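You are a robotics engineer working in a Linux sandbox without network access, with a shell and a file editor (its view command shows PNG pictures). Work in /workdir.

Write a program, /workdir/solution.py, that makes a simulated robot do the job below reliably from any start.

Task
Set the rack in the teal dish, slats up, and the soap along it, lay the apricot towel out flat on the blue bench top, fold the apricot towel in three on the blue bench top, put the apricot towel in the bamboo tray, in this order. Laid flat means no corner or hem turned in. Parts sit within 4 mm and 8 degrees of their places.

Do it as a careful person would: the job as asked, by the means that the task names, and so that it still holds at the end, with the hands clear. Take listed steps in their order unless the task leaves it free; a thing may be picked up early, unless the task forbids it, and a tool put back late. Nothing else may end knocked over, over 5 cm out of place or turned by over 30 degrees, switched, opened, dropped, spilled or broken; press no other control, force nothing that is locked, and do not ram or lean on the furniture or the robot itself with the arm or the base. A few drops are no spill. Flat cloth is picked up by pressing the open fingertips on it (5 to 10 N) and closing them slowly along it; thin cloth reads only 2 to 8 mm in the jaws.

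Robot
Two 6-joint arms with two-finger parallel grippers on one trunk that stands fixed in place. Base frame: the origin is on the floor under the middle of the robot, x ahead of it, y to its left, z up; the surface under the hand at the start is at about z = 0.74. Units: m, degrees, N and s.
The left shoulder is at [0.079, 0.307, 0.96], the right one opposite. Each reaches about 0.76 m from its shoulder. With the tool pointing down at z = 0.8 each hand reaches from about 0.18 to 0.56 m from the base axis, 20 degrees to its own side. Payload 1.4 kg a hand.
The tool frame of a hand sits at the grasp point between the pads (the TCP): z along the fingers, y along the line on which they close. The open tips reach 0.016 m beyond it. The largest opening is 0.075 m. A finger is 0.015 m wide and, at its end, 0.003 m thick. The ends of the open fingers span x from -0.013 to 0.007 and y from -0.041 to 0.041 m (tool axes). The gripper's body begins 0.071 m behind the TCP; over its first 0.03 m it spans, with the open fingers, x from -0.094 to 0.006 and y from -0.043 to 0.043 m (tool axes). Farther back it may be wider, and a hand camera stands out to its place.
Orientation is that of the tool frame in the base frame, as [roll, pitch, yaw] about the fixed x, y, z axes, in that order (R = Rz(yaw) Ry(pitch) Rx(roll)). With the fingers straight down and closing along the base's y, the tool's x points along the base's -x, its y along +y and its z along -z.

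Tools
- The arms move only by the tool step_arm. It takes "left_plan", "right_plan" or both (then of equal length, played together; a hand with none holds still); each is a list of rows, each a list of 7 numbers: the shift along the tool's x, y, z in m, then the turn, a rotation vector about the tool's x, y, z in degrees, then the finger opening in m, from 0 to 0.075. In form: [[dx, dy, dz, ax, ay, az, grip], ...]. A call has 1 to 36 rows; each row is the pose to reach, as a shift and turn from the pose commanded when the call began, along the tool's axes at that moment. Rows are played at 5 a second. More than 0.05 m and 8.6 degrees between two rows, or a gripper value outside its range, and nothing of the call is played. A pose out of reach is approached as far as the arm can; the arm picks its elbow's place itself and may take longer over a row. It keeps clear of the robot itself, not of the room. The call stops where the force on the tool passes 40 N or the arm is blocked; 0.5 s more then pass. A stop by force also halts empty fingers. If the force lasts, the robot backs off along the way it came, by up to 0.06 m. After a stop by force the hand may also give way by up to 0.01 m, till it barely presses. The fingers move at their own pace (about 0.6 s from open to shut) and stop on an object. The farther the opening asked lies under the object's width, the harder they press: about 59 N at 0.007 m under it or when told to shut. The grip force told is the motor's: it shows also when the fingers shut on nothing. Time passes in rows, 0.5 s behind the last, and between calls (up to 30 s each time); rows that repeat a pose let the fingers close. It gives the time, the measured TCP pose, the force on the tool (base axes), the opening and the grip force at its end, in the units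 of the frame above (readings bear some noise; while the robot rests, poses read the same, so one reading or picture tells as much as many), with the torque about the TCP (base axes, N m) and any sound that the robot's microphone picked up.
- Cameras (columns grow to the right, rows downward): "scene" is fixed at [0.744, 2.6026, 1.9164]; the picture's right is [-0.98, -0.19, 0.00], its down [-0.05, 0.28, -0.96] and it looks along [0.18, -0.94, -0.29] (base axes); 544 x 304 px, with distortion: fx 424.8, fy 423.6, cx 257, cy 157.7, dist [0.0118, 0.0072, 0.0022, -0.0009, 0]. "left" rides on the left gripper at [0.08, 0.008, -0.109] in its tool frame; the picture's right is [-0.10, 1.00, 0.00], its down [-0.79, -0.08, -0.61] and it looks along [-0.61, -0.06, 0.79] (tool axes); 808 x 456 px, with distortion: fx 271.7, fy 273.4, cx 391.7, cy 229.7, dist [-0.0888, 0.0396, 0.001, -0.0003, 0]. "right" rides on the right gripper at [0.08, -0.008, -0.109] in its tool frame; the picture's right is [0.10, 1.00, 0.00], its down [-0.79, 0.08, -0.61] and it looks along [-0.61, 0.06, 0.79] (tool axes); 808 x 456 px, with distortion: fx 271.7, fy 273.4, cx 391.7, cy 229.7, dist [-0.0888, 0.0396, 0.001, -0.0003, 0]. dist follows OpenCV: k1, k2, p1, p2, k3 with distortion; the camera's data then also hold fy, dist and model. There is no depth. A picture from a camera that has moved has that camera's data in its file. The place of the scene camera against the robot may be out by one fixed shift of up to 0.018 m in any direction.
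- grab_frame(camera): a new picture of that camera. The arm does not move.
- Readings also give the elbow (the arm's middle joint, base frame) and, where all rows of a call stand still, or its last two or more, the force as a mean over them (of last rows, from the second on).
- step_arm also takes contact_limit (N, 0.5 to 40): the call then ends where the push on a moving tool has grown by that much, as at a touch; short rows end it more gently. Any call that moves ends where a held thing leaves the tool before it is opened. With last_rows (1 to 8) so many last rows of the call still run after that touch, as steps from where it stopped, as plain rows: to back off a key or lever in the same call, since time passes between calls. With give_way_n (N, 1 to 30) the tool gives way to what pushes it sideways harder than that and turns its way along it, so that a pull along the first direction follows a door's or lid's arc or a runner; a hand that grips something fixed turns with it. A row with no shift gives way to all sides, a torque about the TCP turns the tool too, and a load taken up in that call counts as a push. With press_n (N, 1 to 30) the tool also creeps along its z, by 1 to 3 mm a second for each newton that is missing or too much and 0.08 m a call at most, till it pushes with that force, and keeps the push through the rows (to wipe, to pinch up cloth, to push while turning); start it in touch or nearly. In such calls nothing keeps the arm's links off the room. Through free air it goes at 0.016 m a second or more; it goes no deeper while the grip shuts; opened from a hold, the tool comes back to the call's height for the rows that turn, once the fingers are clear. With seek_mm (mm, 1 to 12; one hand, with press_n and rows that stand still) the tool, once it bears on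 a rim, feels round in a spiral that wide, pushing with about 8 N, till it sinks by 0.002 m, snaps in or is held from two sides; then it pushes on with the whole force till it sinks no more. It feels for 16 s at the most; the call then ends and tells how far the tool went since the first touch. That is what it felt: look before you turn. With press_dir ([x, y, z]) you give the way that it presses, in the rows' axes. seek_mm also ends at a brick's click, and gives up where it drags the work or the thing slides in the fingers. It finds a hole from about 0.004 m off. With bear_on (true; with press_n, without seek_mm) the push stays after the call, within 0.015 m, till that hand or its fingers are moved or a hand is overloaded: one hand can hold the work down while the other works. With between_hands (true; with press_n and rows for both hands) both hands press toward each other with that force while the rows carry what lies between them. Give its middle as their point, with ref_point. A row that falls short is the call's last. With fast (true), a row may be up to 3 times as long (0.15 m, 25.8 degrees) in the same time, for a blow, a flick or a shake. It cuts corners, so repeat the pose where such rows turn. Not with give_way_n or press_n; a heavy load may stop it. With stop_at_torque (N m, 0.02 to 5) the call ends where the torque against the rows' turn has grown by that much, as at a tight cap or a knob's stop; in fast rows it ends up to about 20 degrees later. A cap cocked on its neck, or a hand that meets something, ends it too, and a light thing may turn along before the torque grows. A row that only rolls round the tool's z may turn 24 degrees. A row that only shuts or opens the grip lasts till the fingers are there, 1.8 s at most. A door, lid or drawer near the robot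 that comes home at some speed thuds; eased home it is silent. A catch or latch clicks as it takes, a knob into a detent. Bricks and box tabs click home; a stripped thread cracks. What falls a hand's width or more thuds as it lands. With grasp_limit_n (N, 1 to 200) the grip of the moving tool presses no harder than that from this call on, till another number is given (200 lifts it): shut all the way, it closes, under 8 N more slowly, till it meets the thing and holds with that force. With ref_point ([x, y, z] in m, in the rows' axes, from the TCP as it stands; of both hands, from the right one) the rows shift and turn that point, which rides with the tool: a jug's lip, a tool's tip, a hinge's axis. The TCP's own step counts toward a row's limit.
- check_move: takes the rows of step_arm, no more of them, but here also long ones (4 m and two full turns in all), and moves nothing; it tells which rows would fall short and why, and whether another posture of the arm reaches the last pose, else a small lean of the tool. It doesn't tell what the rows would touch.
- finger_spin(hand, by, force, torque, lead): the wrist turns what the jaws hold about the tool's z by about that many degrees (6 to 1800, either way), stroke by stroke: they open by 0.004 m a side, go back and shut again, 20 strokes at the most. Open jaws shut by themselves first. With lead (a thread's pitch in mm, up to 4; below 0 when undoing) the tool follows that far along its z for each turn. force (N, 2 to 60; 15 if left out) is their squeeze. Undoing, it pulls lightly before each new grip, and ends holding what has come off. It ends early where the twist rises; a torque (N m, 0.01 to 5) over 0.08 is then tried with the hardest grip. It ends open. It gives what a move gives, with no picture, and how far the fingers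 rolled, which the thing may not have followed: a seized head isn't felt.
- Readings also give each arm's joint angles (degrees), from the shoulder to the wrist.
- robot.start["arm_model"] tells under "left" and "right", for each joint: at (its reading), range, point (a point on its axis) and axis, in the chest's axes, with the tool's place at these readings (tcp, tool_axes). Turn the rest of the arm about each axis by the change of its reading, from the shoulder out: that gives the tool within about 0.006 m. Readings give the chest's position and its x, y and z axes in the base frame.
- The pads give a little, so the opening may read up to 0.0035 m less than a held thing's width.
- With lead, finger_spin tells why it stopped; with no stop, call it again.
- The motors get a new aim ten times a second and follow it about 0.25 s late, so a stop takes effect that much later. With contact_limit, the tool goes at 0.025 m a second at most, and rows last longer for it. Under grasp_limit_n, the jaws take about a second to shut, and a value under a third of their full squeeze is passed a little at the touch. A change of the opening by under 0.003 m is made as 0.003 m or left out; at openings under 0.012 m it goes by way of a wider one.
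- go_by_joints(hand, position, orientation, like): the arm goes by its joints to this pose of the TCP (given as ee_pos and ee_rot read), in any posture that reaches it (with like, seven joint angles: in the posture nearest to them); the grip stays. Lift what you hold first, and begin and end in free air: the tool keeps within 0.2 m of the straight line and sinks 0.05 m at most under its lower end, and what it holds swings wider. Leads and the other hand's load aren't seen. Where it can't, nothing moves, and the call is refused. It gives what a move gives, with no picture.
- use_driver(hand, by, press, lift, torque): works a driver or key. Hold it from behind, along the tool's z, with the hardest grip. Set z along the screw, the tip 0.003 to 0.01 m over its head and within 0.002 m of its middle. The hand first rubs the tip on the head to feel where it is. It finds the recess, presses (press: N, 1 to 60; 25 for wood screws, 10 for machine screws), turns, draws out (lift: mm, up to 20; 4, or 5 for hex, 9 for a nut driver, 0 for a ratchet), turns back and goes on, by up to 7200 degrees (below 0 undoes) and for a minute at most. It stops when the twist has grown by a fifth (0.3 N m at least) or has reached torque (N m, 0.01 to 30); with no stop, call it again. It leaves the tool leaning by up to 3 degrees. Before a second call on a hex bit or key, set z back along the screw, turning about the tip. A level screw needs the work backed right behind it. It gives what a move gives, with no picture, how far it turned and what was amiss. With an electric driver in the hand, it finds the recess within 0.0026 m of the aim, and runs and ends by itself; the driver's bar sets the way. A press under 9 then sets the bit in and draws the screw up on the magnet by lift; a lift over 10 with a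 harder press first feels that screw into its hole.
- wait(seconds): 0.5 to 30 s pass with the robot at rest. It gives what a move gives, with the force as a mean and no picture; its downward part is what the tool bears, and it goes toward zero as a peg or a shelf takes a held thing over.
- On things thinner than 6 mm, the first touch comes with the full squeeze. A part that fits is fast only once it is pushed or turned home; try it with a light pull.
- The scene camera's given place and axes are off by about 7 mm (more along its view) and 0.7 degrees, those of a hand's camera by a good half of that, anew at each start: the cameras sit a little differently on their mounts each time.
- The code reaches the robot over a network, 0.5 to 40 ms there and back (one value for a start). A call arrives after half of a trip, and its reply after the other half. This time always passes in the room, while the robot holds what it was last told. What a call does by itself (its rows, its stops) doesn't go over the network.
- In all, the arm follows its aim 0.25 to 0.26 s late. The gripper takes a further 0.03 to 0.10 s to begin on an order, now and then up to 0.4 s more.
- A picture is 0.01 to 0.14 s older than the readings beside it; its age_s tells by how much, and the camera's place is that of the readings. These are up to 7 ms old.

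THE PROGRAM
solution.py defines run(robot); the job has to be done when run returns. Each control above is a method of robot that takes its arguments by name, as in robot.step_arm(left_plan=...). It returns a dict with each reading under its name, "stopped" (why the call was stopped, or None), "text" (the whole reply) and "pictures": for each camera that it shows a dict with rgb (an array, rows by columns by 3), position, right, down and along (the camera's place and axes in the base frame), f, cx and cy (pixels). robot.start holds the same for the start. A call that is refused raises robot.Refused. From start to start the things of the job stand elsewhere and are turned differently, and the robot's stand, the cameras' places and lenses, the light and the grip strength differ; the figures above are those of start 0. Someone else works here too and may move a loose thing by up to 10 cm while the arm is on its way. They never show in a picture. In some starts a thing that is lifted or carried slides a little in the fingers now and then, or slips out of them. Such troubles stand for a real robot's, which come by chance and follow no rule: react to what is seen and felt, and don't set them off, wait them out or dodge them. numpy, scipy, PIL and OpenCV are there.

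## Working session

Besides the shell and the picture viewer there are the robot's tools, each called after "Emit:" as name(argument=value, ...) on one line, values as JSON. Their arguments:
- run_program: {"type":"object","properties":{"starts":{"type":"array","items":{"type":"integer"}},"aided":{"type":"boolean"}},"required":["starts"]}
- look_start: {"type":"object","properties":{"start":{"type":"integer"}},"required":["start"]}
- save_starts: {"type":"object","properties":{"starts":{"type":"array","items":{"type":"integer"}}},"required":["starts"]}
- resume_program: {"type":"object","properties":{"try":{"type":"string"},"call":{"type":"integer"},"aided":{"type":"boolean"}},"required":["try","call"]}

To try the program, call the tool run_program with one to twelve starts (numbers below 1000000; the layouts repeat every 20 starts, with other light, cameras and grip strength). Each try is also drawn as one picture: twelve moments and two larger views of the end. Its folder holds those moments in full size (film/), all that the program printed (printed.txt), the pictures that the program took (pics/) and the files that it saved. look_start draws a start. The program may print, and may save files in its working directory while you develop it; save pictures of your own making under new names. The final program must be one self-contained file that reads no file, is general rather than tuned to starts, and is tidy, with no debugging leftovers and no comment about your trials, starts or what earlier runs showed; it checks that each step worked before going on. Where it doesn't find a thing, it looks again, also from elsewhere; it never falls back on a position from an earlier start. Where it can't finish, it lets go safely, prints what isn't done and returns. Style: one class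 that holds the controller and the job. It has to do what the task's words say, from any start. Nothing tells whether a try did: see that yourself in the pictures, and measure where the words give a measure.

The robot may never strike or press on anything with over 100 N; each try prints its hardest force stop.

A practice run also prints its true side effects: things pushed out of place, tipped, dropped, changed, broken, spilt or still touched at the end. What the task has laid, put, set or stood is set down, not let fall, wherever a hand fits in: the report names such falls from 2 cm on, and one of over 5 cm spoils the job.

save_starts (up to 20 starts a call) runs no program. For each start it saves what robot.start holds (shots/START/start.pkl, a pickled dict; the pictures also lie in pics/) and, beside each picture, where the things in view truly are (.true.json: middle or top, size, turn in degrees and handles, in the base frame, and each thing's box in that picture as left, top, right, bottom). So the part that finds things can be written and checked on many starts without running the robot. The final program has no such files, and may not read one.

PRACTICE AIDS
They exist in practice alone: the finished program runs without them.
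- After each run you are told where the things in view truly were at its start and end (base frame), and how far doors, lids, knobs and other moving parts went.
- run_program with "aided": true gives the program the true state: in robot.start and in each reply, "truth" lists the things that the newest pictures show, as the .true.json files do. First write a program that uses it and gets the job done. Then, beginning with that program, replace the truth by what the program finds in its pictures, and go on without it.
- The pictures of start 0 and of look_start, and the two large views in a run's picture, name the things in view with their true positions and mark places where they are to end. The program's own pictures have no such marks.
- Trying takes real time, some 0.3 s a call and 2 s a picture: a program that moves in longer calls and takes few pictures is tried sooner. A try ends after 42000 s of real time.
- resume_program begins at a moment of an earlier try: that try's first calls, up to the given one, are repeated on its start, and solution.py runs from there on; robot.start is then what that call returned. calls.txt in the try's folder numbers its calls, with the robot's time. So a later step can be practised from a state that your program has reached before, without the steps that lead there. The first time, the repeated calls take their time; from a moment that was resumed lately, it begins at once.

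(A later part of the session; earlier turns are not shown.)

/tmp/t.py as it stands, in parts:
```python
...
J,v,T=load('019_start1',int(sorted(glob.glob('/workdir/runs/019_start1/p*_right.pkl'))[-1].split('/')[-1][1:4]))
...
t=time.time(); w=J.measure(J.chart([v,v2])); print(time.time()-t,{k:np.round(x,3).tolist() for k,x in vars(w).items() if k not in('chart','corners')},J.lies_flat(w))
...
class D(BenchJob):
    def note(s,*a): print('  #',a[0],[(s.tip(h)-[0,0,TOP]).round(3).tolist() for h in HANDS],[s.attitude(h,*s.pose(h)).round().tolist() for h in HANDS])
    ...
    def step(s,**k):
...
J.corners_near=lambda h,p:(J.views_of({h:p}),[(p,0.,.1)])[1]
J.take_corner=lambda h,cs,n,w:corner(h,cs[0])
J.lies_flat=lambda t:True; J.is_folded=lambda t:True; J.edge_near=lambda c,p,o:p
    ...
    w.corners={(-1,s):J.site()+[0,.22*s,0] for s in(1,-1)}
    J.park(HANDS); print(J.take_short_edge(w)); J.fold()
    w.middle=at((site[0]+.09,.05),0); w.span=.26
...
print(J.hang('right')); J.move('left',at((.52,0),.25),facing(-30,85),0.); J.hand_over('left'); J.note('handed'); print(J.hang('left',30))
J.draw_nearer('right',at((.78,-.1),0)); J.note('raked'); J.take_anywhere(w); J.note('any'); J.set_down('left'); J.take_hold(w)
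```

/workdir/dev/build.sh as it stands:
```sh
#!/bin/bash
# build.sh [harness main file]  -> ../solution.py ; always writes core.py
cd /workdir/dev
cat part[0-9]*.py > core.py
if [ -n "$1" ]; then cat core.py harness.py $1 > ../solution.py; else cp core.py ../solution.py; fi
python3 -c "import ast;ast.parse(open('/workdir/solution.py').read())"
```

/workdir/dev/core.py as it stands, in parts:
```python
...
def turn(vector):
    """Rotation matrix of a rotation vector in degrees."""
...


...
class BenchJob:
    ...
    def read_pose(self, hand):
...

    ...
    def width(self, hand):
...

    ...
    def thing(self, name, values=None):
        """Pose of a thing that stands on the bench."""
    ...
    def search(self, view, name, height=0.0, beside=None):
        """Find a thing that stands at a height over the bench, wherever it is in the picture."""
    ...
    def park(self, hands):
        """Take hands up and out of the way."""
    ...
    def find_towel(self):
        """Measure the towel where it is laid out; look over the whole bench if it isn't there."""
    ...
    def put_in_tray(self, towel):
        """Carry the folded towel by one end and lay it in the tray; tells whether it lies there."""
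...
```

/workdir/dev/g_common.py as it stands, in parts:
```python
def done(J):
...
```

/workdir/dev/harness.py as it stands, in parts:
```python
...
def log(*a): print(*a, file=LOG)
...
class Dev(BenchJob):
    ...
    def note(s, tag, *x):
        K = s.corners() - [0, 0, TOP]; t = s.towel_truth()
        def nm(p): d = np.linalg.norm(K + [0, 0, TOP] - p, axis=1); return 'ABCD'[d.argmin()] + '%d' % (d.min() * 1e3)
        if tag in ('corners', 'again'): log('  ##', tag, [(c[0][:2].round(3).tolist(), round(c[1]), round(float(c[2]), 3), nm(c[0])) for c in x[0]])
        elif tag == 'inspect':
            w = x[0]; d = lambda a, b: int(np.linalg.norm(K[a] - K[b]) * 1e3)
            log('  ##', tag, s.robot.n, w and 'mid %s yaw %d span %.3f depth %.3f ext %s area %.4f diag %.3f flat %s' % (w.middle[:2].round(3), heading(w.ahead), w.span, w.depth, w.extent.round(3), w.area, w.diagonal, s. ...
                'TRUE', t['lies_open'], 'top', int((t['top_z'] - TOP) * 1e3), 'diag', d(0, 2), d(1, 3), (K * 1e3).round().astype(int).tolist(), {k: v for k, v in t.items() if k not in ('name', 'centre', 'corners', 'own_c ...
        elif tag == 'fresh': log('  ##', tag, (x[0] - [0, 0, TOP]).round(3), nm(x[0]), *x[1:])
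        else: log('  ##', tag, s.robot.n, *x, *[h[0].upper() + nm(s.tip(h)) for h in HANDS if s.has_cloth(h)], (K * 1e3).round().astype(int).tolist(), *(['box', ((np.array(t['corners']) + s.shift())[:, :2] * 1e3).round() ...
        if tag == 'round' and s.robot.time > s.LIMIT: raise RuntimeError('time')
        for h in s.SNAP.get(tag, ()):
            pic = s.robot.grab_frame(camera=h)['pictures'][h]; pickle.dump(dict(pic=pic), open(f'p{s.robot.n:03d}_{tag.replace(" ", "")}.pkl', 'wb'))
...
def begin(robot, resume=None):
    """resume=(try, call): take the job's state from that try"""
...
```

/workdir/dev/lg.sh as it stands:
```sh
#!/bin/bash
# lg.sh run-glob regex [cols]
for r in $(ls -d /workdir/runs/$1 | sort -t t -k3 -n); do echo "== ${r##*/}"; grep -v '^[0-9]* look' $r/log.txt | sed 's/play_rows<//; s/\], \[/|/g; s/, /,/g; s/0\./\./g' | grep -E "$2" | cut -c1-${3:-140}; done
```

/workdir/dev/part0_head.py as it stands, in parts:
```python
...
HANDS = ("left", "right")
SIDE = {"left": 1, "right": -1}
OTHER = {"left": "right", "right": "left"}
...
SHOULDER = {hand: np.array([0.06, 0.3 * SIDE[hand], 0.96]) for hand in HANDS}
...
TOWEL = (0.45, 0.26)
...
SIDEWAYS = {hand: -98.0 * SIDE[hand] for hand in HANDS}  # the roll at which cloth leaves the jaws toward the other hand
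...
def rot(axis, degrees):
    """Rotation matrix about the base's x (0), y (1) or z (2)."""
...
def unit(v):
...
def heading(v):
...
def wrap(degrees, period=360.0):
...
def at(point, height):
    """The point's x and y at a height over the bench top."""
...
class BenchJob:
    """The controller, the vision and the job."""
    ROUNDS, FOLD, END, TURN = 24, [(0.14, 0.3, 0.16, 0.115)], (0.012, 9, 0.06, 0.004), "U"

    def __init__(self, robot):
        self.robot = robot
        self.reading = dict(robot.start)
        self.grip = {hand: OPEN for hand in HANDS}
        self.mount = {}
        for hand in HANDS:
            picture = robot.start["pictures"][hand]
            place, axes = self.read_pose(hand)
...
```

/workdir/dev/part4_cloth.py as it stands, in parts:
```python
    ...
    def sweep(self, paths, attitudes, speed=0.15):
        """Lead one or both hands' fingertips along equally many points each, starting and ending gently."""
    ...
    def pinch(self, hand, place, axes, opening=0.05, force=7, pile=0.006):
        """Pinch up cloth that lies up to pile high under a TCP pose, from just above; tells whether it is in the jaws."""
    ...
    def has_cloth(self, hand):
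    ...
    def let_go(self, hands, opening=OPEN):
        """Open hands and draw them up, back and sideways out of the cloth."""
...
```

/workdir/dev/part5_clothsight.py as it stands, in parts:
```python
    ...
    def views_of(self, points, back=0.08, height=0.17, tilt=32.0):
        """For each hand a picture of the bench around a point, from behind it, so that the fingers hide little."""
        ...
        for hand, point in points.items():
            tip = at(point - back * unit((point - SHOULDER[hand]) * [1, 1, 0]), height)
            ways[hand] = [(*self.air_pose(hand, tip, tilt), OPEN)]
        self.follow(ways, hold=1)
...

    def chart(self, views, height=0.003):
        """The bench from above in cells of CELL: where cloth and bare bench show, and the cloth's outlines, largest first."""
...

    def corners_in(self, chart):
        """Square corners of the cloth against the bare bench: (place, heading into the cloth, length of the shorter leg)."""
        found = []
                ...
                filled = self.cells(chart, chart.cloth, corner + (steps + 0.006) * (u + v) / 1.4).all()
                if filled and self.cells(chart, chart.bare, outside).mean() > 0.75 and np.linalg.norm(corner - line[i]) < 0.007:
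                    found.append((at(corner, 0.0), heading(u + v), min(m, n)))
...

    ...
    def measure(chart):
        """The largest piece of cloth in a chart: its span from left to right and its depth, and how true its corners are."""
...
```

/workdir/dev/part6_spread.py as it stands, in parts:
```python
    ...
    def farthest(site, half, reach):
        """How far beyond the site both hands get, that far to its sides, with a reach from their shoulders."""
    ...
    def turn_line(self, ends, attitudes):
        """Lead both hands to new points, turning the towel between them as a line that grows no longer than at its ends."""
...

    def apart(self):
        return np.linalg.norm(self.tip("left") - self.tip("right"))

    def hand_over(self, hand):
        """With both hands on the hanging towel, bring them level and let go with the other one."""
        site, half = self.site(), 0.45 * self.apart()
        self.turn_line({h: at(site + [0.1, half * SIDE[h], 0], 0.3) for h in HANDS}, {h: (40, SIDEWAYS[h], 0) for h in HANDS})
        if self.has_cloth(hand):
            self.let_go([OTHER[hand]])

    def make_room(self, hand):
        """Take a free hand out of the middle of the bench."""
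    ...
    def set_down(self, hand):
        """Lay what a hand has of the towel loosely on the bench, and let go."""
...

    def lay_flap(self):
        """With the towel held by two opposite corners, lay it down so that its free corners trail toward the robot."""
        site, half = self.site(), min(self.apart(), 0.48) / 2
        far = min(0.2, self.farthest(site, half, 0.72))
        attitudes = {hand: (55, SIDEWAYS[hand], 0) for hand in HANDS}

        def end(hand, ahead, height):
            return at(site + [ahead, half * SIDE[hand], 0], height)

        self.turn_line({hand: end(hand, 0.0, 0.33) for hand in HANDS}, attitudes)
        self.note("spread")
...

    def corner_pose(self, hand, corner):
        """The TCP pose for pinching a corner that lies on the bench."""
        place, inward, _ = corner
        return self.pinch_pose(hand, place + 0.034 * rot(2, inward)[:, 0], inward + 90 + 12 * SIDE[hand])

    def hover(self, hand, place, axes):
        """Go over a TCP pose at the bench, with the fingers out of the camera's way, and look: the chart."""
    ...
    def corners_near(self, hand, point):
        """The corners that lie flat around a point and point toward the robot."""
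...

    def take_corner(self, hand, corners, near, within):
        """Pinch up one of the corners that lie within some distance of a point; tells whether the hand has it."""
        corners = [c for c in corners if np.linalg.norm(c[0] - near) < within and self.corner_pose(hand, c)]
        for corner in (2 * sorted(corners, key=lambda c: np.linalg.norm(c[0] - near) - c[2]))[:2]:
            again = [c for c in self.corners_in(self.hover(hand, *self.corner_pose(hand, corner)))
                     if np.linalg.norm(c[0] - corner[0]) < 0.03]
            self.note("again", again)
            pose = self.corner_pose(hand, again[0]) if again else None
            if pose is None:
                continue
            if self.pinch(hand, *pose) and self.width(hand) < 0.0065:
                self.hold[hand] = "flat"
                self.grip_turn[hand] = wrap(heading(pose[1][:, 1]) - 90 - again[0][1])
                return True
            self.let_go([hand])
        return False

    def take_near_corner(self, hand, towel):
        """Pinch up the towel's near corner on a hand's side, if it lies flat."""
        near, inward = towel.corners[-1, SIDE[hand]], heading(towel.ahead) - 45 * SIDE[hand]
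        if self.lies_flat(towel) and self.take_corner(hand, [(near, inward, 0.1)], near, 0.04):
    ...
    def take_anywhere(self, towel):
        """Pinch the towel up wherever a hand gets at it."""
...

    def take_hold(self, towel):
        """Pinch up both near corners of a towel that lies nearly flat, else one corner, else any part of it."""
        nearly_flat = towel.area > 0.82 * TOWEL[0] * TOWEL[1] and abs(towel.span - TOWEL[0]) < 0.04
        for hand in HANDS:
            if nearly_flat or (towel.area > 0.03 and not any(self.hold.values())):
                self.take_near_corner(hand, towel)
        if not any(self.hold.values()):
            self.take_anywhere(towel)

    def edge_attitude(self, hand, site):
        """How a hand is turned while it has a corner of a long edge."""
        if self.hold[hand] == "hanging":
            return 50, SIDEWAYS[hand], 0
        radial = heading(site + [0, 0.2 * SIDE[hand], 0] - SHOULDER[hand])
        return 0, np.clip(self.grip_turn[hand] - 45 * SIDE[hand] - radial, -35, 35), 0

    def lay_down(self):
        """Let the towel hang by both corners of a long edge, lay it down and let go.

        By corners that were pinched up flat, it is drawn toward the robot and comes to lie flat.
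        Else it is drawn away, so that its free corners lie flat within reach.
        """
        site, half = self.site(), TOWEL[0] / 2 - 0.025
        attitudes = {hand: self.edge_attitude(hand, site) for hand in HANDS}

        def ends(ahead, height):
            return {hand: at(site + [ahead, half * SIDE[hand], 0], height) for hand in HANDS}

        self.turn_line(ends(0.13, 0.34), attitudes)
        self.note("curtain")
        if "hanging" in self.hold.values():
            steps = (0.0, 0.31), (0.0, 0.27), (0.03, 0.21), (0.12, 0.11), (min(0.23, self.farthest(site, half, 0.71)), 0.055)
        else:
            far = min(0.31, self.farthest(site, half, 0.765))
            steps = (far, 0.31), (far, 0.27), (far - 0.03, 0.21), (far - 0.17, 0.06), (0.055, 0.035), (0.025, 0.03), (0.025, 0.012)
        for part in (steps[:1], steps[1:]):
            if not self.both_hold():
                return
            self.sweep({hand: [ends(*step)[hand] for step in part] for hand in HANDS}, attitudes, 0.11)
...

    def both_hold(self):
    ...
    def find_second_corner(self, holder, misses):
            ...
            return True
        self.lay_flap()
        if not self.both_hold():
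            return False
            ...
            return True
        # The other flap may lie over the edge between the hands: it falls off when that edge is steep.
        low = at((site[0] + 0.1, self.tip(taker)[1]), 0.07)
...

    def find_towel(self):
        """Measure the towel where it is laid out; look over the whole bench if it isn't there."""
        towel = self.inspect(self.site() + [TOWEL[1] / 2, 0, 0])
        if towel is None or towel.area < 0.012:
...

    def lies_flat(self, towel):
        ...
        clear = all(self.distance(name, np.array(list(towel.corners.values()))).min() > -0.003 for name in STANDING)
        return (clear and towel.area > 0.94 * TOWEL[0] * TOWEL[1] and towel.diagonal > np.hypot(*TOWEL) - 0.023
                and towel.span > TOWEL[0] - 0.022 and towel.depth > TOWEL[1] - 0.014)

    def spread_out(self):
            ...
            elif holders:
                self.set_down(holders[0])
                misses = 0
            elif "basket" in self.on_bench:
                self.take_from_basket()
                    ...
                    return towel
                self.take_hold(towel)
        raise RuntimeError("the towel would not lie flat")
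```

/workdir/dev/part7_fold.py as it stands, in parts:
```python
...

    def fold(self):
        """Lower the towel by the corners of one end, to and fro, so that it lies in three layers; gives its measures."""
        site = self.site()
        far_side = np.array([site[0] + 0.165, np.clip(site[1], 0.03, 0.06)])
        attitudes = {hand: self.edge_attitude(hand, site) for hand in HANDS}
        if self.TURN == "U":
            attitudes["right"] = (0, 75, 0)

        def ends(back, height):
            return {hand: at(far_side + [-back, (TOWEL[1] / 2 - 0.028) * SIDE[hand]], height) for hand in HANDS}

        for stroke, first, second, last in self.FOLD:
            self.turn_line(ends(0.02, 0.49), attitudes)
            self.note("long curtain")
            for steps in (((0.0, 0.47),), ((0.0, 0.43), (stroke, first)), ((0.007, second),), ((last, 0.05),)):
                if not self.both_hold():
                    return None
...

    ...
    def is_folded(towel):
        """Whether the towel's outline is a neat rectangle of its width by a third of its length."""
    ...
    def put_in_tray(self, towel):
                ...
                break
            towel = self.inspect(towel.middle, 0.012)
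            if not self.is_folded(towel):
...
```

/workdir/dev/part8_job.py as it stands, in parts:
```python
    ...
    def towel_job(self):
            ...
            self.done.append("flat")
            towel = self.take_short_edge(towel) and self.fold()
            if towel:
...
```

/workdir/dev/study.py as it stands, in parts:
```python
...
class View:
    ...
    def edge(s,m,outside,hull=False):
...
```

```bash
cd /workdir/dev; cp part4_cloth.py part5_clothsight.py part6_spread.py part7_fold.py /tmp/; mkdir -p old21; cp part*.py old21/; python3 - <<'E'
import re
def sub(f,a,b):
    s=open(f).read(); assert s.count(a)==1,(f,a,s.count(a)); open(f,'w').write(s.replace(a,b))
def cut(f,name,new):
    s=open(f).read(); m=re.search(r'    (@staticmethod\n    )?def %s\(.*?(?=\n    (@staticmethod|def |# ---)|\Z)'%name,s,re.S); assert m,name
    open(f,'w').write(s[:m.start()]+new.strip('\n')+'\n'+s[m.end():])
f='part5_clothsight.py'
sub(f,'def corners_in(self, chart):\n        """Square corners of the cloth against the bare bench: (place, heading into the cloth, length of the shorter leg)."""',
 'def corners_in(self, chart, bare=0.75):\n        """Square corners of the cloth with that share of bare bench round them: (place, heading into the cloth, shorter leg)."""')
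sub(f,'outside).mean() > 0.75 and','outside).mean() > bare and')
sub(f,'''            tip = at(point - back * unit((point - SHOULDER[hand]) * [1, 1, 0]), height)
''','''            out = (point - SHOULDER[hand]) * [1, 1, 0]
            tip = at(SHOULDER[hand] + unit(out) * min(np.linalg.norm(out) - back, 0.755), height)
''')
cut(f,'inspect','''
    def inspect(self, middle, depth, height=0.003):
        """Measure the towel round a point with both hands' cameras: from behind, and from right over its far edge.

        A far corner that is curled under stands up, and from behind it looks as if it lay flat.
        """
        views = self.views_of({hand: middle + [-0.07, 0.16 * SIDE[hand], 0.0] for hand in HANDS}, 0.14, 0.3, 22)
        self.note("inspect0", self.measure(self.chart(views, height)))
        views += self.views_of({hand: middle + [depth / 2, 0.17 * SIDE[hand], 0.0] for hand in HANDS}, -0.05, 0.17, 50)
        towel = self.measure(self.chart(views, height))
        self.note("inspect", towel)
        return towel
''')
f='part6_spread.py'
sub(f,'self.inspect(self.site() + [TOWEL[1] / 2, 0, 0])','self.inspect(self.site() + [TOWEL[1] / 2, 0, 0], TOWEL[1])')
sub(f,'''    def apart(self):
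        return np.linalg.norm(self.tip("left") - self.tip("right"))
''','''    def apart(self):
        return np.linalg.norm(self.tip("left") - self.tip("right"))

    def lead_edge(self, middles, attitudes, speed):
        """Lead the middle of the level edge between the hands along points, no tauter than it is; tells whether both hold on."""
        half = self.apart() / 2
        if self.both_hold():
            self.sweep({hand: [middle + [0, half * SIDE[hand], 0] for middle in middles] for hand in HANDS}, attitudes, speed)
        return self.both_hold()
''')
cut(f,'lay_flap','''
    def lay_flap(self):
        """With the towel held by two opposite corners, lay it down so that its free corners trail toward the robot."""
        site, half = self.site(), min(self.apart(), 0.48) / 2
        far = min(0.22, self.farthest(site, half, 0.72))
        attitudes = {hand: (55, SIDEWAYS[hand], 0) for hand in HANDS}
        self.turn_line({hand: at(site + [0, half * SIDE[hand], 0], 0.33) for hand in HANDS}, attitudes)
        self.note("spread")
        return self.lead_edge([at(site + [ahead, 0, 0], up) for ahead, up in ((0.005, 0.245), (0.055, 0.18), (far, 0.065))], attitudes, 0.12)
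''')
cut(f,'take_corner','''
    def take_corner(self, hand, corners, near, within):
        """Pinch up the plainest of the corners that lie within some distance of a point; tells whether the hand has it."""
        corners = [c for c in corners if np.linalg.norm(c[0] - near) < within and self.corner_pose(hand, c)]
        corner = min(corners, key=lambda c: np.linalg.norm(c[0] - near) - 2 * c[2], default=None)
        for attempt in range(4 if corner else 0):
            again = [c for c in self.corners_in(self.hover(hand, *self.corner_pose(hand, corner)), 0.3)
                     if np.linalg.norm(c[0] - corner[0]) < 0.03 and self.corner_pose(hand, c)]
            self.note("again", again)
            if not again:
                return False
            corner = again[0]
            pose = self.corner_pose(hand, corner, 0.034 + 0.004 * attempt)
            if pose and self.pinch(hand, *pose) and self.width(hand) < 0.007:
                self.hold[hand] = "flat"
                self.grip_turn[hand] = wrap(heading(pose[1][:, 1]) - 90 - corner[1])
                return True
            self.let_go([hand])
        return False
''')
sub(f,'''    def corner_pose(self, hand, corner):''','''    def corner_pose(self, hand, corner, inset=0.034):''')
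sub(f,'place + 0.034 * rot(2, inward)','place + inset * rot(2, inward)')
cut(f,'take_hold','''
    def take_hold(self, towel):
        """Pinch up both near corners of a towel that lies nearly flat, else one corner, else any part of it."""
        if towel.area > 0.8 * TOWEL[0] * TOWEL[1] and abs(towel.span - TOWEL[0]) < 0.04:
            for hand in HANDS:
                self.take_near_corner(hand, towel)
        corners = [c for c in self.corners_in(towel.chart) if abs(c[1]) < 100]
        for corner in sorted(corners, key=lambda c: c[0][0] - 3 * c[2])[:2]:
            hand = "left" if corner[0][1] > 0 else "right"
            if not any(self.hold.values()):
                self.make_room(OTHER[hand])
                self.take_corner(hand, [corner], corner[0], 0.01)
        if not any(self.hold.values()):
            self.take_anywhere(towel)
''')
cut(f,'lay_down','''
    def lay_down(self):
        """Let the towel hang by both corners of a long edge, lay it down and let go.

        By corners that were pinched up flat, it is drawn toward the robot and comes to lie flat;
        its free edge grazes the bench first, so that it trails and doesn't curl under.
        Else it is drawn away, so that its free corners lie flat within reach.
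        """
        site, half = self.site(), TOWEL[0] / 2 - 0.03
        attitudes = {hand: self.edge_attitude(hand, site) for hand in HANDS}
        self.turn_line({hand: at(site + [0.13, half * SIDE[hand], 0], 0.34) for hand in HANDS}, attitudes)
        self.note("curtain")
        if "hanging" in self.hold.values():
            steps = (0.0, 0.31), (0.0, 0.27), (0.03, 0.21), (0.12, 0.11), (min(0.23, self.farthest(site, half, 0.71)), 0.055)
        else:
            far = min(0.37, self.farthest(site, half, 0.77))
            steps = (far, 0.28), (far, 0.25), (0.65 * far, 0.18), (0.085, 0.06), (0.05, 0.035), (0.025, 0.028), (0.025, 0.012)
        middles = [at(site + [ahead, 0, 0], up) for ahead, up in steps]
        if self.lead_edge(middles[:1], attitudes, 0.13) and self.lead_edge(middles[1:], attitudes, 0.11):
            self.note("laid")
            self.let_go(HANDS, 0.05)
''')
s=open(f).read()
a=s.index('        self.lay_flap()\n'); b=s.index('        # The other flap may lie over the edge')
s=s[:a]+'''        if not self.lay_flap():
            return False
        self.let_go([taker])
        self.note("flap")
        site = self.site()
        places = {hand: site + [0.02, 0.13 * SIDE[hand], 0] for hand in HANDS}
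        corners = self.corners_near(taker, places[taker])
        if not self.take_corner(taker, corners, places[taker], 0.1):
            if misses or self.hold[holder] == "hanging":
                self.let_go([holder])
            return False
        if self.hold[holder] == "hanging" and not any(np.linalg.norm(c[0] - places[holder]) < 0.1 for c in corners):
            # The other flap is rolled up; it unrolls when the towel hangs from the new corner alone.
            self.let_go([holder])
            return True
'''+s[b:]
s=s.replace('''                self.set_down(holders[0])
                misses = 0
''','''                self.set_down(holders[0])
''').replace('''                self.take_hold(towel)
        raise''','''                self.take_hold(towel)
                misses = 0
        raise''')
s=s.replace('towel.diagonal > np.hypot(*TOWEL) - 0.023','towel.diagonal > np.hypot(*TOWEL) - 0.028')
open(f,'w').write(s)
f='part7_fold.py'
cut(f,'take_short_edge','''
    def take_short_edge(self):
        """With the flat towel's near corners in hand, get both corners of its right end; tells whether that worked.

        The far corner of that end is out of the left hand's reach, so the towel is laid down askew
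        to let it trail toward the robot. The right hand keeps its corner and leans out of the way.
        """
        site = self.site()
        near = max(site[0] + 0.02, 0.48)
        far = min(near + 0.25, 0.76)
        attitudes = {"left": self.edge_attitude("left", site), "right": (0, 35, 22)}
        self.turn_line({"right": at((near, 0.14), 0.33), "left": at((far, 0.42), 0.33)}, attitudes)
        self.note("askew")
        if not self.both_hold():
            return False
        self.sweep({"right": [at((near, 0.14), 0.26), at((near + 0.025, 0.1), 0.2), at((near + 0.12, -0.09), 0.06)],
                    "left": [at((far, 0.42), 0.26), at((far, 0.39), 0.2), at((far, 0.26), 0.1)]}, attitudes, 0.11)
        self.let_go(["left"], 0.05)
        self.note("trailed")
        corner = at((near - 0.02, 0.03), 0.0)
        return self.has_cloth("right") and self.take_corner("left", self.corners_near("left", corner), corner, 0.1)
''')
cut(f,'fold','''
    def fold(self):
        """Lower the towel by the corners of one end, to and fro, so that it lies in three layers; gives its measures."""
        site = self.site()
        far_side = at((site[0] + 0.165, np.clip(site[1], 0.03, 0.06)), 0.0)
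        attitudes = {"left": (0, self.ROLL[0], 0), "right": (0, self.ROLL[1], 0)}
        self.turn_line({hand: far_side + [-0.02, (TOWEL[1] / 2 - 0.032) * SIDE[hand], 0.49] for hand in HANDS}, attitudes)
        self.note("long curtain")
        for steps in self.FOLD:
            if not self.lead_edge([far_side + [-back, 0, up] for back, up in steps], attitudes, 0.09):
                return None
            self.note("stroke")
        self.let_go(HANDS, 0.035)
        towel = self.inspect(far_side - [0.075, 0, 0], TOWEL[0] / 3, 0.012)
        return towel if self.is_folded(towel) else None
''')
sub(f,'self.inspect(towel.middle, 0.012)','self.inspect(towel.middle, TOWEL[0] / 3, 0.012)')
sub('part8_job.py','towel = self.take_short_edge(towel) and self.fold()','towel = all(self.take_near_corner(hand, towel) for hand in HANDS) and self.take_short_edge() and self.fold()')
sub('part0_head.py','ROUNDS, FOLD, END, TURN = 24, [(0.14, 0.3, 0.16, 0.115)], (0.012, 9, 0.06, 0.004), "U"',
 'ROUNDS, END, ROLL = 24, (0.012, 9, 0.06, 0.004), (-20, 60)\n    FOLD = (((0.0, 0.47),), ((0.0, 0.43), (0.14, 0.3)), ((0.007, 0.16),), ((0.115, 0.05),))')
sub('harness.py',"elif tag == 'inspect':","elif tag[:7] == 'inspect':")
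E
cat /tmp/t.py; cat g_common.py | head -3; ./lg.sh '021_start147' '^1(5[89]|6[01]) ' 120
```

```text
# dry run of the new code against a kinematic dummy, to catch slips of the pen and rows out of reach
from relook import *
import traceback,time
J,v,T=load('019_start1',int(sorted(glob.glob('/workdir/runs/019_start1/p*_right.pkl'))[-1].split('/')[-1][1:4]))
J2,v2,T=load('019_start1',int(sorted(glob.glob('/workdir/runs/019_start1/p*_left.pkl'))[-1].split('/')[-1][1:4]))
t=time.time(); w=J.measure(J.chart([v,v2])); print(time.time()-t,{k:np.round(x,3).tolist() for k,x in vars(w).items() if k not in('chart','corners')},J.lies_flat(w))
np.set_printoptions(precision=3)
print([J.edge_near(w.chart,w.middle+s*w.across*w.span/2,s*w.across) for s in (1,-1)], T['apricot towel']['own_corners'])
class D(BenchJob):
    def note(s,*a): print('  #',a[0],[(s.tip(h)-[0,0,TOP]).round(3).tolist() for h in HANDS],[s.attitude(h,*s.pose(h)).round().tolist() for h in HANDS])
    def look(s,h): return v if h=='right' else v2
    def step(s,**k):
        for h in HANDS:
            if h+'_plan' in k:
                p0,r0=s.read_pose(h); worst=99
                for r in k[h+'_plan']:
                    p,R=p0+r0@r[:3],r0@turn(r[3:6]); q,st=s.inverse(h,p,R); worst=min(worst,(q-JOINT_LOW).min(),(JOINT_HIGH-q).min(),(FULL_STRETCH-st)*1e3)
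                if worst<1: print('   SHORT',h,round(worst,1),[f.name for f in traceback.extract_stack()[-5:-2]])
                if 'press_n' in k: p=p-[0,0,min(.03,s.tip(h)[2]-TOP-.003)]
                s.reading[h+'_ee_pos']=p; s.reading[h+'_ee_rot']=Rotation.from_matrix(R).as_euler('xyz',degrees=True); s.reading[h+'_gripper_width']=max(r[6],.003); s.lead[h]=np.zeros(6)
J.__class__=D; J.grip_turn=dict(left=12,right=-12)
def corner(h,c):
    pose=J.corner_pose(h,c); print('   pinch',h,c[0][:2],pose and J.attitude(h,*pose).round())
    if pose: J.hover(h,*pose); J.pinch(h,*pose); J.hold[h]='flat'
    return True
J.corners_near=lambda h,p:(J.views_of({h:p}),[(p,0.,.1)])[1]
J.take_corner=lambda h,cs,n,w:corner(h,cs[0])
J.lies_flat=lambda t:True; J.is_folded=lambda t:True; J.edge_near=lambda c,p,o:p
for site,T in (((.44,.03),'U'),((.54,.06),'U'),((.54,.06),'Q')):
    J.site=lambda:at(site,0); print('SITE',site,T); J.TURN=T
    w.corners={(-1,s):J.site()+[0,.22*s,0] for s in(1,-1)}
    J.park(HANDS); print(J.take_short_edge(w)); J.fold()
    w.middle=at((site[0]+.09,.05),0); w.span=.26
    if T=='U': J.END=(.012,9,.06,.002); print(J.put_in_tray(w))
J.hold=dict(left=None,right='anywhere'); J.grip['right']=0.;J.reading['right_gripper_width']=.003
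print(J.hang('right')); J.move('left',at((.52,0),.25),facing(-30,85),0.); J.hand_over('left'); J.note('handed'); print(J.hang('left',30))
J.draw_nearer('right',at((.78,-.1),0)); J.note('raked'); J.take_anywhere(w); J.note('any'); J.set_down('left'); J.take_hold(w)
def done(J):
    J.robot.save(); t=J.towel_truth(); print(J.robot.n,'w',J.width('left'),J.width('right'),'sim',J.robot.time,'real', round(time.time() - J.robot.t0))
def grab(J,h,pt,along=None,op=0.05,force=7,pile=.008):
== 021_start147
158 286.8 press<pinch<take_corner<take_near_corner 8 R[ .525 -.145  .001] w.0498 F[1.3,-1.0,6.1] 
159 29.5 press<pinch<take_corner<take_near_corner 7 R[ .526 -.144  .001] w.0040 F[.7,.6,9.2] 
160 291.7 move<pinch 3 R[ .522 -.145  .007] w.0040 F[-2.2,.0,-1.1] 
161 296.4 sweep<turn_line<take_short_edge 19 L[.757 .415 .319] w.0050 F[-3.7,-1.8,-.8] R[.52  .141 .328] w.0036 F[4.6,4.
```

```bash
cd /workdir/dev; ./build.sh; python3 - <<'E'
s=open('/tmp/t.py').read()
s=s.replace("from relook import *","from relook import *\nimport guard")
s=s.replace("""    def step(s,**k):
""","""    def step(s,**k):
        P={h:s.read_pose(h) for h in HANDS}; n=max(len(k.get(h+'_plan',[])) for h in HANDS)
        g=min(guard.gap(*[(P[h][0]+P[h][1]@k[h+'_plan'][i][:3],P[h][1]@turn(k[h+'_plan'][i][3:6])) if h+'_plan' in k else P[h] for h in HANDS]) for i in range(n))
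        if g<.02: print('   GUARD',round(g,3),[f.name for f in traceback.extract_stack()[-5:-2]])
""")
a=s.index("for site,T in"); b=s.index("J.hold=dict(left=None")
s=s[:a]+"""for site in ((.44,-.02),(.5,.03),(.55,.11)):
    J.site=lambda:at(site,0); print('SITE',site)
    w.corners={(-1,s):J.site()+[0,.22*s,0] for s in(1,-1)}
    J.park(HANDS); [J.take_near_corner(h,w) for h in HANDS]; J.lay_down(); J.find_towel(); [J.take_near_corner(h,w) for h in HANDS]
    J.corners_near=lambda h,p:(J.views_of({h:p}),[(p+[-.01,-.01,0],13.,.1)])[1]
    print(J.take_short_edge()); J.fold()
    w.middle=at((site[0]+.09,.05),0); w.span=.26
    J.END=(.012,9,.06,.002); print(J.put_in_tray(w))
"""+s[b:]
s=s.replace("def note(s,*a): print(","def note(s,*a): a[0] in sys.argv and print(")
open('/tmp/t.py','w').write(s)
E
PYTHONPATH=$PYTHONPATH:. python3 /tmp/t.py inspect trailed 2>&1 | tail -n +3 | cut -c1-200
```

```text
SITE (0.44, -0.02)
   pinch left [0.44 0.2 ] [ -0. -15.   0.]
   pinch right [ 0.44 -0.24] [-0. 22.  0.]
  # inspect [[0.749, 0.143, 0.163], [0.75, -0.186, 0.164]] [[58.0, 0.0, 0.0], [56.0, -0.0, -0.0]]
   pinch left [0.44 0.2 ] [ -0. -15.   0.]
   pinch right [ 0.44 -0.24] [-0. 22.  0.]
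  # trailed [[0.679, 0.294, 0.188], [0.599, -0.094, 0.051]] [[45.0, -15.0, 0.0], [22.0, 35.0, 22.0]]
   pinch left [0.45 0.02] [ 2. 60.  3.]
True
   GUARD 0.007 ['fold', 'lead_edge', 'sweep']
   GUARD 0.007 ['<module>', 'fold', 'let_go']
   GUARD 0.015 ['fold', 'let_go', 'sweep']
  # inspect [[0.656, 0.194, 0.166], [0.656, -0.129, 0.166]] [[50.0, 0.0, 0.0], [50.0, -0.0, -0.0]]
  # inspect [[0.411, 0.576, 0.266], [0.418, -0.241, 0.222]] [[16.0, 0.0, 0.0], [40.0, 0.0, 0.0]]
False
SITE (0.5, 0.03)
   pinch left [0.5  0.25] [ -0. -22.   0.]
   pinch right [ 0.5  -0.19] [ 3. 15.  1.]
  # inspect [[0.809, 0.198, 0.165], [0.798, -0.136, 0.165]] [[74.0, 0.0, 0.0], [74.0, -0.0, -0.0]]
   pinch left [0.5  0.25] [ -0. -22.   0.]
   pinch right [ 0.5  -0.19] [ 3. 15.  1.]
  # trailed [[0.709, 0.302, 0.189], [0.639, -0.095, 0.051]] [[53.0, -23.0, 0.0], [30.0, 35.0, 22.0]]
   pinch left [0.49 0.02] [ 9. 52. 12.]
True
  # inspect [[0.716, 0.194, 0.165], [0.714, -0.131, 0.164]] [[50.0, 0.0, 0.0], [50.0, -0.0, -0.0]]
  # inspect [[0.411, 0.576, 0.266], [0.418, -0.241, 0.222]] [[16.0, 0.0, 0.0], [40.0, 0.0, 0.0]]
False
SITE (0.55, 0.11)
   pinch left [0.55 0.33] [  7. -37.  -5.]
   pinch right [ 0.55 -0.11] [18.  7.  2.]
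  # inspect [[0.815, 0.282, 0.165], [0.781, -0.073, 0.165]] [[74.0, 0.0, -0.0], [74.0, -0.0, -0.0]]
   pinch left [0.55 0.33] [  7. -37.  -5.]
   pinch right [ 0.55 -0.11] [18.  7.  2.]
  # trailed [[0.709, 0.311, 0.19], [0.689, -0.094, 0.051]] [[52.0, -34.0, 0.0], [42.0, 35.0, 22.0]]
   pinch left [0.54 0.02] [22. 48. 26.]
True
  # inspect [[0.766, 0.229, 0.165], [0.765, -0.1, 0.165]] [[59.0, 0.0, 0.0], [66.0, -0.0, -0.0]]
  # inspect [[0.411, 0.576, 0.266], [0.418, -0.241, 0.222]] [[16.0, 0.0, 0.0], [40.0, 0.0, 0.0]]
False
True
True
   pinch left [0.462 0.279] [ -0. -30.   0.]
```

```bash
cd /workdir/dev; sed -i 's/(-20, 60)/(0, 60)/' part0_head.py; cat > /tmp/m.py <<'E'
def run(robot):
    J = begin(robot,('021_start147',160))
    J.SNAP=dict(lifted=['left'],down=['left'],stack=['left'],stroke=['left'])
    J.is_folded=lambda t:(log('  ## is_folded',BenchJob.is_folded(t)),True)[1]
    try:
        towel=J.take_short_edge() and J.fold()
        print(bool(towel), towel and J.put_in_tray(towel))
    except Exception: print(traceback.format_exc()[-600:])
    done(J)
E
cat g_common.py /tmp/m.py > m.py; ./build.sh m.py
```

```text
(no output)
```

Emit:
resume_program(try="021_start147", call=160, aided=true)

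```text
start 147: the program crashed; ended at 292 s after 0 calls; force stops 0; side effects: apricot towel is still touched; picture: runs/024_start147/film.png
truly, at the start (base frame, m): teal soap dish middle [0.423, -0.034, 0.748], turned -88.0 degrees; slatted soap rack middle [0.422, -0.153, 0.751], turned 151.0 degrees; lavender guest soap middle [0.438, 0.134, 0.752], turned 132.0 degrees; apricot towel middle [0.521, -0.329, 0.76], its own corners [[0.439, -0.226, 0.769], [0.42, -0.405, 0.747], [0.593, -0.435, 0.782], [0.622, -0.247, 0.747]], 31% lying open; blue bench top top [0.678, 0.12, 0.74], turned -90.0 degrees; guest tray top [0.542, 0.451, 0.745], turned -90.0 degrees; towel basket middle [0.523, -0.33, 0.757], turned -96.0 degrees
truly, at the end (base frame, m): teal soap dish middle [0.423, -0.034, 0.748], turned -88.0 degrees; slatted soap rack middle [0.422, -0.153, 0.751], turned 151.0 degrees; lavender guest soap middle [0.438, 0.134, 0.752], turned 132.0 degrees; apricot towel middle [0.633, 0.033, 0.744], its own corners [[0.485, -0.173, 0.758], [0.744, -0.196, 0.743], [0.745, 0.252, 0.743], [0.506, 0.241, 0.757]], 91% lying open; blue bench top top [0.678, 0.12, 0.74], turned -90.0 degrees; guest tray top [0.542, 0.451, 0.745], turned -90.0 degrees; towel basket middle [0.522, -0.333, 0.757], turned -96.0 degrees; bamboo tray middle [0.542, 0.451, 0.75], turned -90.0 degrees
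rows)
           ~~~~~~~~~~~~~~^^^^^^
  File "solution.py", line 277, in play_rows
    stopped = self.step(**plans, **options)
  File "solution.py", line 207, in step
    reply = self.robot.step_arm(**arguments)
  File "solution.py", line 1691, in g
    s.save(); r = f(**k); s.n += 1; s.time = r.get('time_s', s.time)
    ~~~~~~^^
  File "solution.py", line 1702, in save
    os.makedirs('st', exist_ok=True); pickle.dump(d, open(f'st/{s.n}.pkl', 'wb'))
                                      ~~~~~~~~~~~^^^^^^^^^^^^^^^^^^^^^^^^^^^^^^^^
AttributeError: Can't get local object 'run.<locals>.<lambda>'

Traceback (most recent call last):
  File "solution.py", line 1777, in run
    done(J)
    ~~~~^^^
  File "solution.py", line 1756, in done
    J.robot.save(); t=J.towel_truth(); print(J.robot.n,'w',J.width('left'),J.width('right'),'sim',J.robot.time,'real', round(time.time() - J.robot.t0))
    ~~~~~~~~~~~~^^
  File "solution.py", line 1702, in save
    os.makedirs('st', exist_ok=True); pickle.dump(d, open(f'st/{s.n}.pkl', 'wb'))
                                      ~~~~~~~~~~~^^^^^^^^^^^^^^^^^^^^^^^^^^^^^^^^
AttributeError: Can't get local object 'run.<locals>.<lambda>'
```

```bash
cd /workdir/dev; ./lg.sh '024_*' '##|reach|stopped|pinch' 230
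```

```text
== 024_start147
```

```bash
cd /workdir/dev; sed -i "s/    J.is_folded=lambda t:(log/    Dev.is_folded=lambda s,t:(log/" /tmp/m.py; cat g_common.py /tmp/m.py > m.py; ./build.sh m.py
```

```text
(no output)
```

Emit:
resume_program(try="021_start147", call=160, aided=true)

```text
start 147: the program ran to its end; ended at 329 s after 13 calls; force stops 0; side effects: apricot towel is still touched; picture: runs/025_start147/film.png
truly, at the start (base frame, m): teal soap dish middle [0.423, -0.034, 0.748], turned -88.0 degrees; slatted soap rack middle [0.422, -0.153, 0.751], turned 151.0 degrees; lavender guest soap middle [0.438, 0.134, 0.752], turned 132.0 degrees; apricot towel middle [0.521, -0.329, 0.76], its own corners [[0.439, -0.226, 0.769], [0.42, -0.405, 0.747], [0.593, -0.435, 0.782], [0.622, -0.247, 0.747]], 31% lying open; blue bench top top [0.678, 0.12, 0.74], turned -90.0 degrees; guest tray top [0.542, 0.451, 0.745], turned -90.0 degrees; towel basket middle [0.523, -0.33, 0.757], turned -96.0 degrees
truly, at the end (base frame, m): teal soap dish middle [0.423, -0.034, 0.748], turned -88.0 degrees; slatted soap rack middle [0.422, -0.153, 0.751], turned 151.0 degrees; lavender guest soap middle [0.438, 0.134, 0.752], turned 132.0 degrees; apricot towel middle [0.654, 0.043, 1.053], its own corners [[0.633, -0.103, 1.201], [0.622, 0.122, 1.195], [0.717, 0.131, 0.852], [0.663, 0.084, 0.866]], 11% lying open; blue bench top top [0.678, 0.12, 0.74], turned -90.0 degrees; guest tray top [0.542, 0.451, 0.745], turned -90.0 degrees
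Traceback (most recent call last):
  File "solution.py", line 1774, in run
    towel=J.take_short_edge() and J.fold()
                                  ~~~~~~^^
  File "solution.py", line 1566, in fold
    if not self.lead_edge([far_side + [-back, 0, up] for back, up in steps], attitudes, 0.09):
                                                         ^^^^^^^^
TypeError: cannot unpack non-iterable float object

173 w 0.005 0.0036 sim 329.1 real 345
```

```bash
cd /workdir/dev; ./lg.sh '025_*' '##|reach|stopped|pinch' 230
```

```text
== 025_start147
  ## askew 161 LD30 RA36 [[520,111,304|529,93,120|796,433,129|748,423,291]] .14
  ## trailed 164 RA38 [[624,-115,55|482,26,3|777,358,8|732,291,9]] .67
  ## corners [([.873,.301],-157,.042,'C111'),([.484,.032],2,.046,'B7')]
  ## again [([.486,.032],8,.1,'B7')]
169 313.4 move<pinch 4 L[.518 .037 .005] w.0502 F[-6.5,3.9,1.7] 
170 315.6 press<pinch<take_corner<take_short_edge 8 L[ .518  .035 -.   ] w.0498 F[4.1,-2.1,6.7] 
171 323.1 press<pinch<take_corner<take_short_edge 7 L[ .522  .029 -.001] w.0053 F[1.0,-1.0,8.6] 
172 324.2 move<pinch 3 L[.514 .034 .007] w.0050 F[-1.1,.8,-1.0] 
  ## long curtain 173 LB36 RA34 [[638,-95,461|627,130,455|722,139,112|668,92,126]] .11
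```

```bash
cd /workdir/runs/025_start147; ls film pics | head -40; cat calls.txt | tail -5
```

```text
film:
00_291s.png
01_291s.png
02_308s.png
03_308s.png
04_308s.png
05_308s.png
06_329s.png
07_329s.png
08_329s.png
09_329s.png
10_329s.png
11_329s.png

pics:
201_left.json
201_left.png
203_left.json
203_left.png
169 313.4 s step_arm
170 315.6 s step_arm
171 323.1 s step_arm
172 324.2 s step_arm
173 329.1 s step_arm
```

View /workdir/runs/025_start147/film.png

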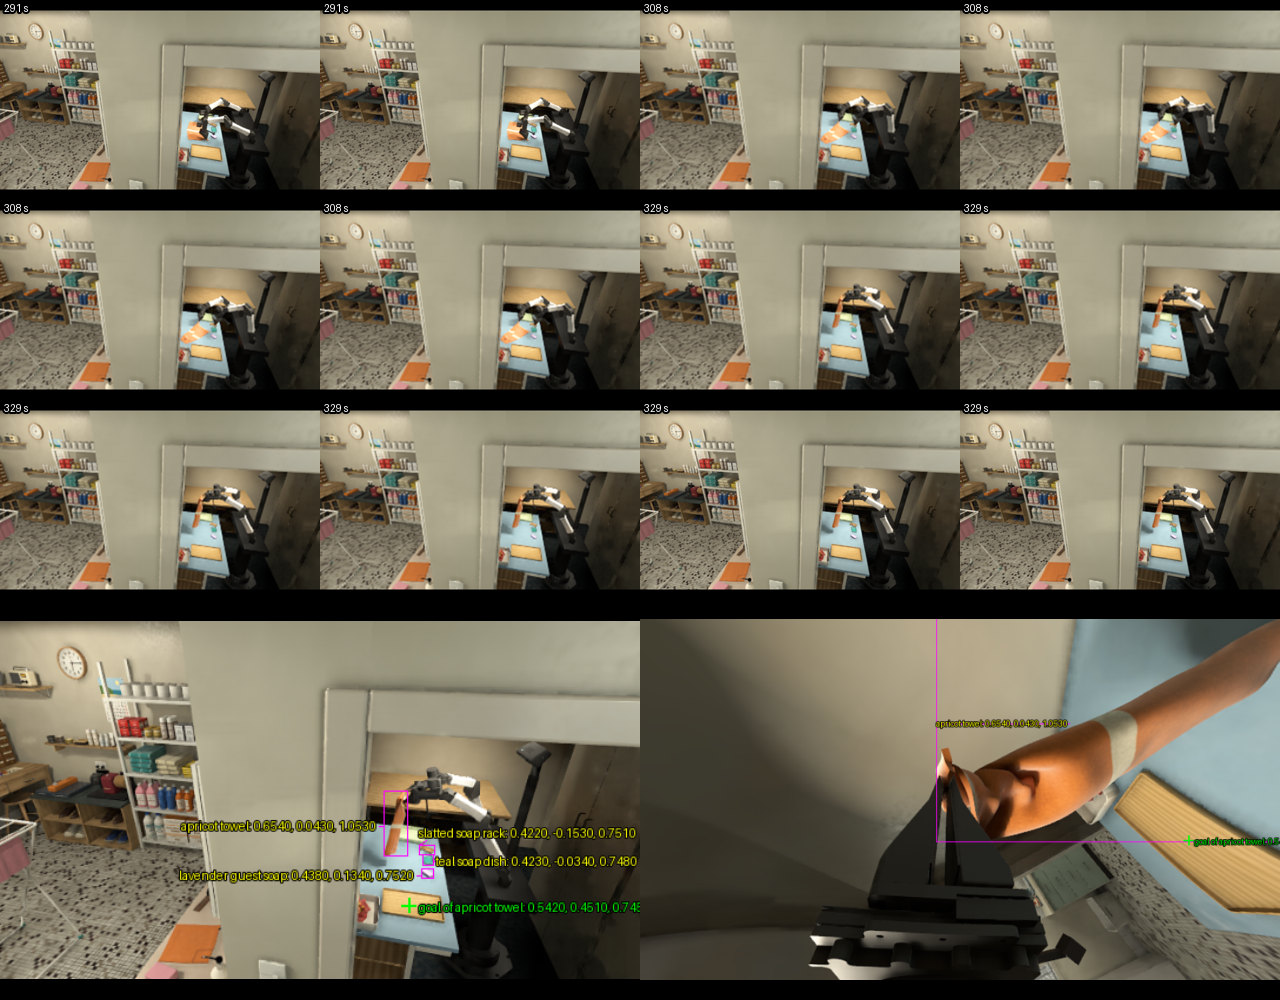

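```bash
cd /workdir/dev; cat > /tmp/ed.py <<'E'
import re
def sub(f,a,b):
    s=open(f).read(); assert s.count(a)==1,(f,a,s.count(a)); open(f,'w').write(s.replace(a,b))
def cut(f,name,new):
    s=open(f).read(); m=re.search(r'    (@staticmethod\n    )?def %s\(.*?(?=\n    (@staticmethod|def |# ---)|\Z)'%name,s,re.S); assert m,name
    open(f,'w').write(s[:m.start()]+new.strip('\n')+'\n'+s[m.end():])
E
cp /tmp/ed.py ed.py; python3 - <<'E'
from ed import *
f='part7_fold.py'
cut(f,'take_short_edge','''
    def take_short_edge(self):
        """With the flat towel's near corners in hand, lift it by both corners of its right end; tells whether that worked.

        The far corner of that end is out of the left hand's reach, so the towel is laid down askew
        to let it trail toward the robot. The right hand keeps its corner and leans out of the way.
        """
        ahead, along, _ = rot(2, -35).T
        end = at((0.585, -0.06), 0.0)
        end[1] += max(0.0, 0.12 - (end - self.thing("dish")[0]) @ along) / along[1]
        attitudes = {"left": (0, -35, 0), "right": (0, 0, 22)}

        def ends(back, height):
            right = end - back * ahead + [0, 0, height]
            return {"right": right, "left": right + 0.378 * along + [0, 0, max(0.0, 0.09 - height)]}

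        self.turn_line(ends(0.12, 0.33), attitudes)
        self.note("askew")
        if not self.both_hold():
            return False
        steps = (0.22, 0.28), (0.22, 0.25), (0.15, 0.19), (0.0, 0.06)
        self.sweep({hand: [ends(*step)[hand] for step in steps] for hand in HANDS}, attitudes, 0.11)
        self.let_go(["left"], 0.05)
        self.note("trailed")
        corner = end - 0.21 * ahead - 0.02 * along
        if not (self.has_cloth("right") and self.take_corner("left", self.corners_near("left", corner), corner, 0.1)):
            return False
        self.note("short edge")
        self.turn_line({hand: end - (0.085 + 0.098 * SIDE[hand]) * ahead + 0.05 * along + [0.02, 0, 0.3] for hand in HANDS},
                       {"left": (0, 20, 0), "right": (0, 70, 10)})
        self.note("lifting")
        return self.both_hold()
''')
cut(f,'fold','''
    def fold(self):
        """Lower the towel by the corners of one end, to and fro, so that it lies in three layers; gives its measures."""
        site = self.site()
        far_side = at((site[0] + 0.165, np.clip(site[1], 0.03, 0.06)), 0.0)
        high, low = ({"left": (0, roll, 0), "right": (0, self.ROLL[2], 0)} for roll in self.ROLL[:2])
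        self.turn_line({hand: far_side + [-0.02, (TOWEL[1] / 2 - 0.032) * SIDE[hand], 0.49] for hand in HANDS}, high)
        self.note("long curtain")
        for steps in self.FOLD:
            if not self.lead_edge([far_side + [-back, 0, up] for back, up in steps], high if steps[-1][1] > 0.2 else low, 0.09):
                return None
            self.note("stroke")
        self.let_go(HANDS, 0.035)
        towel = self.inspect(far_side - [0.075, 0, 0], TOWEL[0] / 3, 0.012)
        return towel if self.is_folded(towel) else None
''')
sub('part0_head.py','(0, 60)','(-35, 0, 70)')
s=open('/tmp/t.py').read()
s=s.replace("""for site in ((.44,-.02),(.5,.03),(.55,.11)):
    J.site=lambda:at(site,0); print('SITE',site)""","""thing=J.thing
for site,dish in (((.44,-.02),(.33,-.14)),((.44,.08),(.316,-.018)),((.5,.03),(.423,-.034)),((.53,.11),(.446,.018)),((.52,.09),(.431,.084))):
    J.thing=lambda n:(at(dish,0),np.eye(3)) if n=='dish' else thing(n)
    J.site=lambda:at(site,0); print('SITE',site)""").replace("    print(J.take_short_edge()); J.fold()","    J.take_short_edge(); J.fold()").replace("print('   pinch'","'pinch' in sys.argv and print('   pinch'").replace("print(J.put_in_tray(w))","J.put_in_tray(w)")
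open('/tmp/t.py','w').write(s)
E
./build.sh;  PYTHONPATH=$PYTHONPATH:. python3 /tmp/t.py trailed 'short edge' lifting 2>&1 | tail -n +3 | cut -c1-200
```

```text
SITE (0.44, -0.02)
  # trailed [[0.747, 0.305, 0.175], [0.583, -0.062, 0.052]] [[66.0, -35.0, 1.0], [25.0, -1.0, 22.0]]
  # short edge [[0.43, 0.043, 0.045], [0.583, -0.062, 0.052]] [[1.0, 59.0, 0.0], [25.0, -1.0, 22.0]]
  # lifting [[0.483, 0.087, 0.305], [0.643, -0.026, 0.306]] [[26.0, 20.0, -0.0], [51.0, 70.0, 10.0]]
   GUARD 0.018 ['fold', 'lead_edge', 'sweep']
   GUARD 0.018 ['<module>', 'fold', 'let_go']
SITE (0.44, 0.08)
  # trailed [[0.747, 0.305, 0.175], [0.583, -0.062, 0.052]] [[66.0, -35.0, 1.0], [25.0, -1.0, 22.0]]
  # short edge [[0.43, 0.043, 0.045], [0.583, -0.062, 0.052]] [[1.0, 59.0, 0.0], [25.0, -1.0, 22.0]]
  # lifting [[0.483, 0.087, 0.305], [0.643, -0.025, 0.306]] [[26.0, 20.0, -0.0], [51.0, 70.0, 10.0]]
SITE (0.5, 0.03)
  # trailed [[0.747, 0.36, 0.175], [0.583, -0.003, 0.052]] [[65.0, -35.0, 1.0], [31.0, -1.0, 22.0]]
  # short edge [[0.43, 0.102, 0.044], [0.583, -0.003, 0.052]] [[1.0, 52.0, 0.0], [31.0, -1.0, 22.0]]
  # lifting [[0.483, 0.146, 0.304], [0.643, 0.033, 0.306]] [[22.0, 20.0, -0.0], [56.0, 70.0, 10.0]]
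SITE (0.53, 0.11)
  # trailed [[0.747, 0.424, 0.175], [0.586, 0.066, 0.055]] [[67.0, -35.0, 1.0], [40.0, -0.0, 22.0]]
  # short edge [[0.43, 0.171, 0.044], [0.586, 0.066, 0.055]] [[1.0, 44.0, 0.0], [40.0, -0.0, 22.0]]
  # lifting [[0.483, 0.214, 0.307], [0.643, 0.102, 0.313]] [[21.0, 20.0, -0.0], [65.0, 70.0, 10.0]]
SITE (0.52, 0.09)
  # trailed [[0.744, 0.476, 0.168], [0.586, 0.121, 0.055]] [[70.0, -35.0, 1.0], [49.0, -0.0, 22.0]]
  # short edge [[0.429, 0.227, 0.044], [0.586, 0.121, 0.055]] [[1.0, 37.0, 0.0], [49.0, -0.0, 22.0]]
  # lifting [[0.483, 0.269, 0.304], [0.644, 0.159, 0.296]] [[20.0, 20.0, -0.0], [73.0, 70.0, 10.0]]
True
True
```

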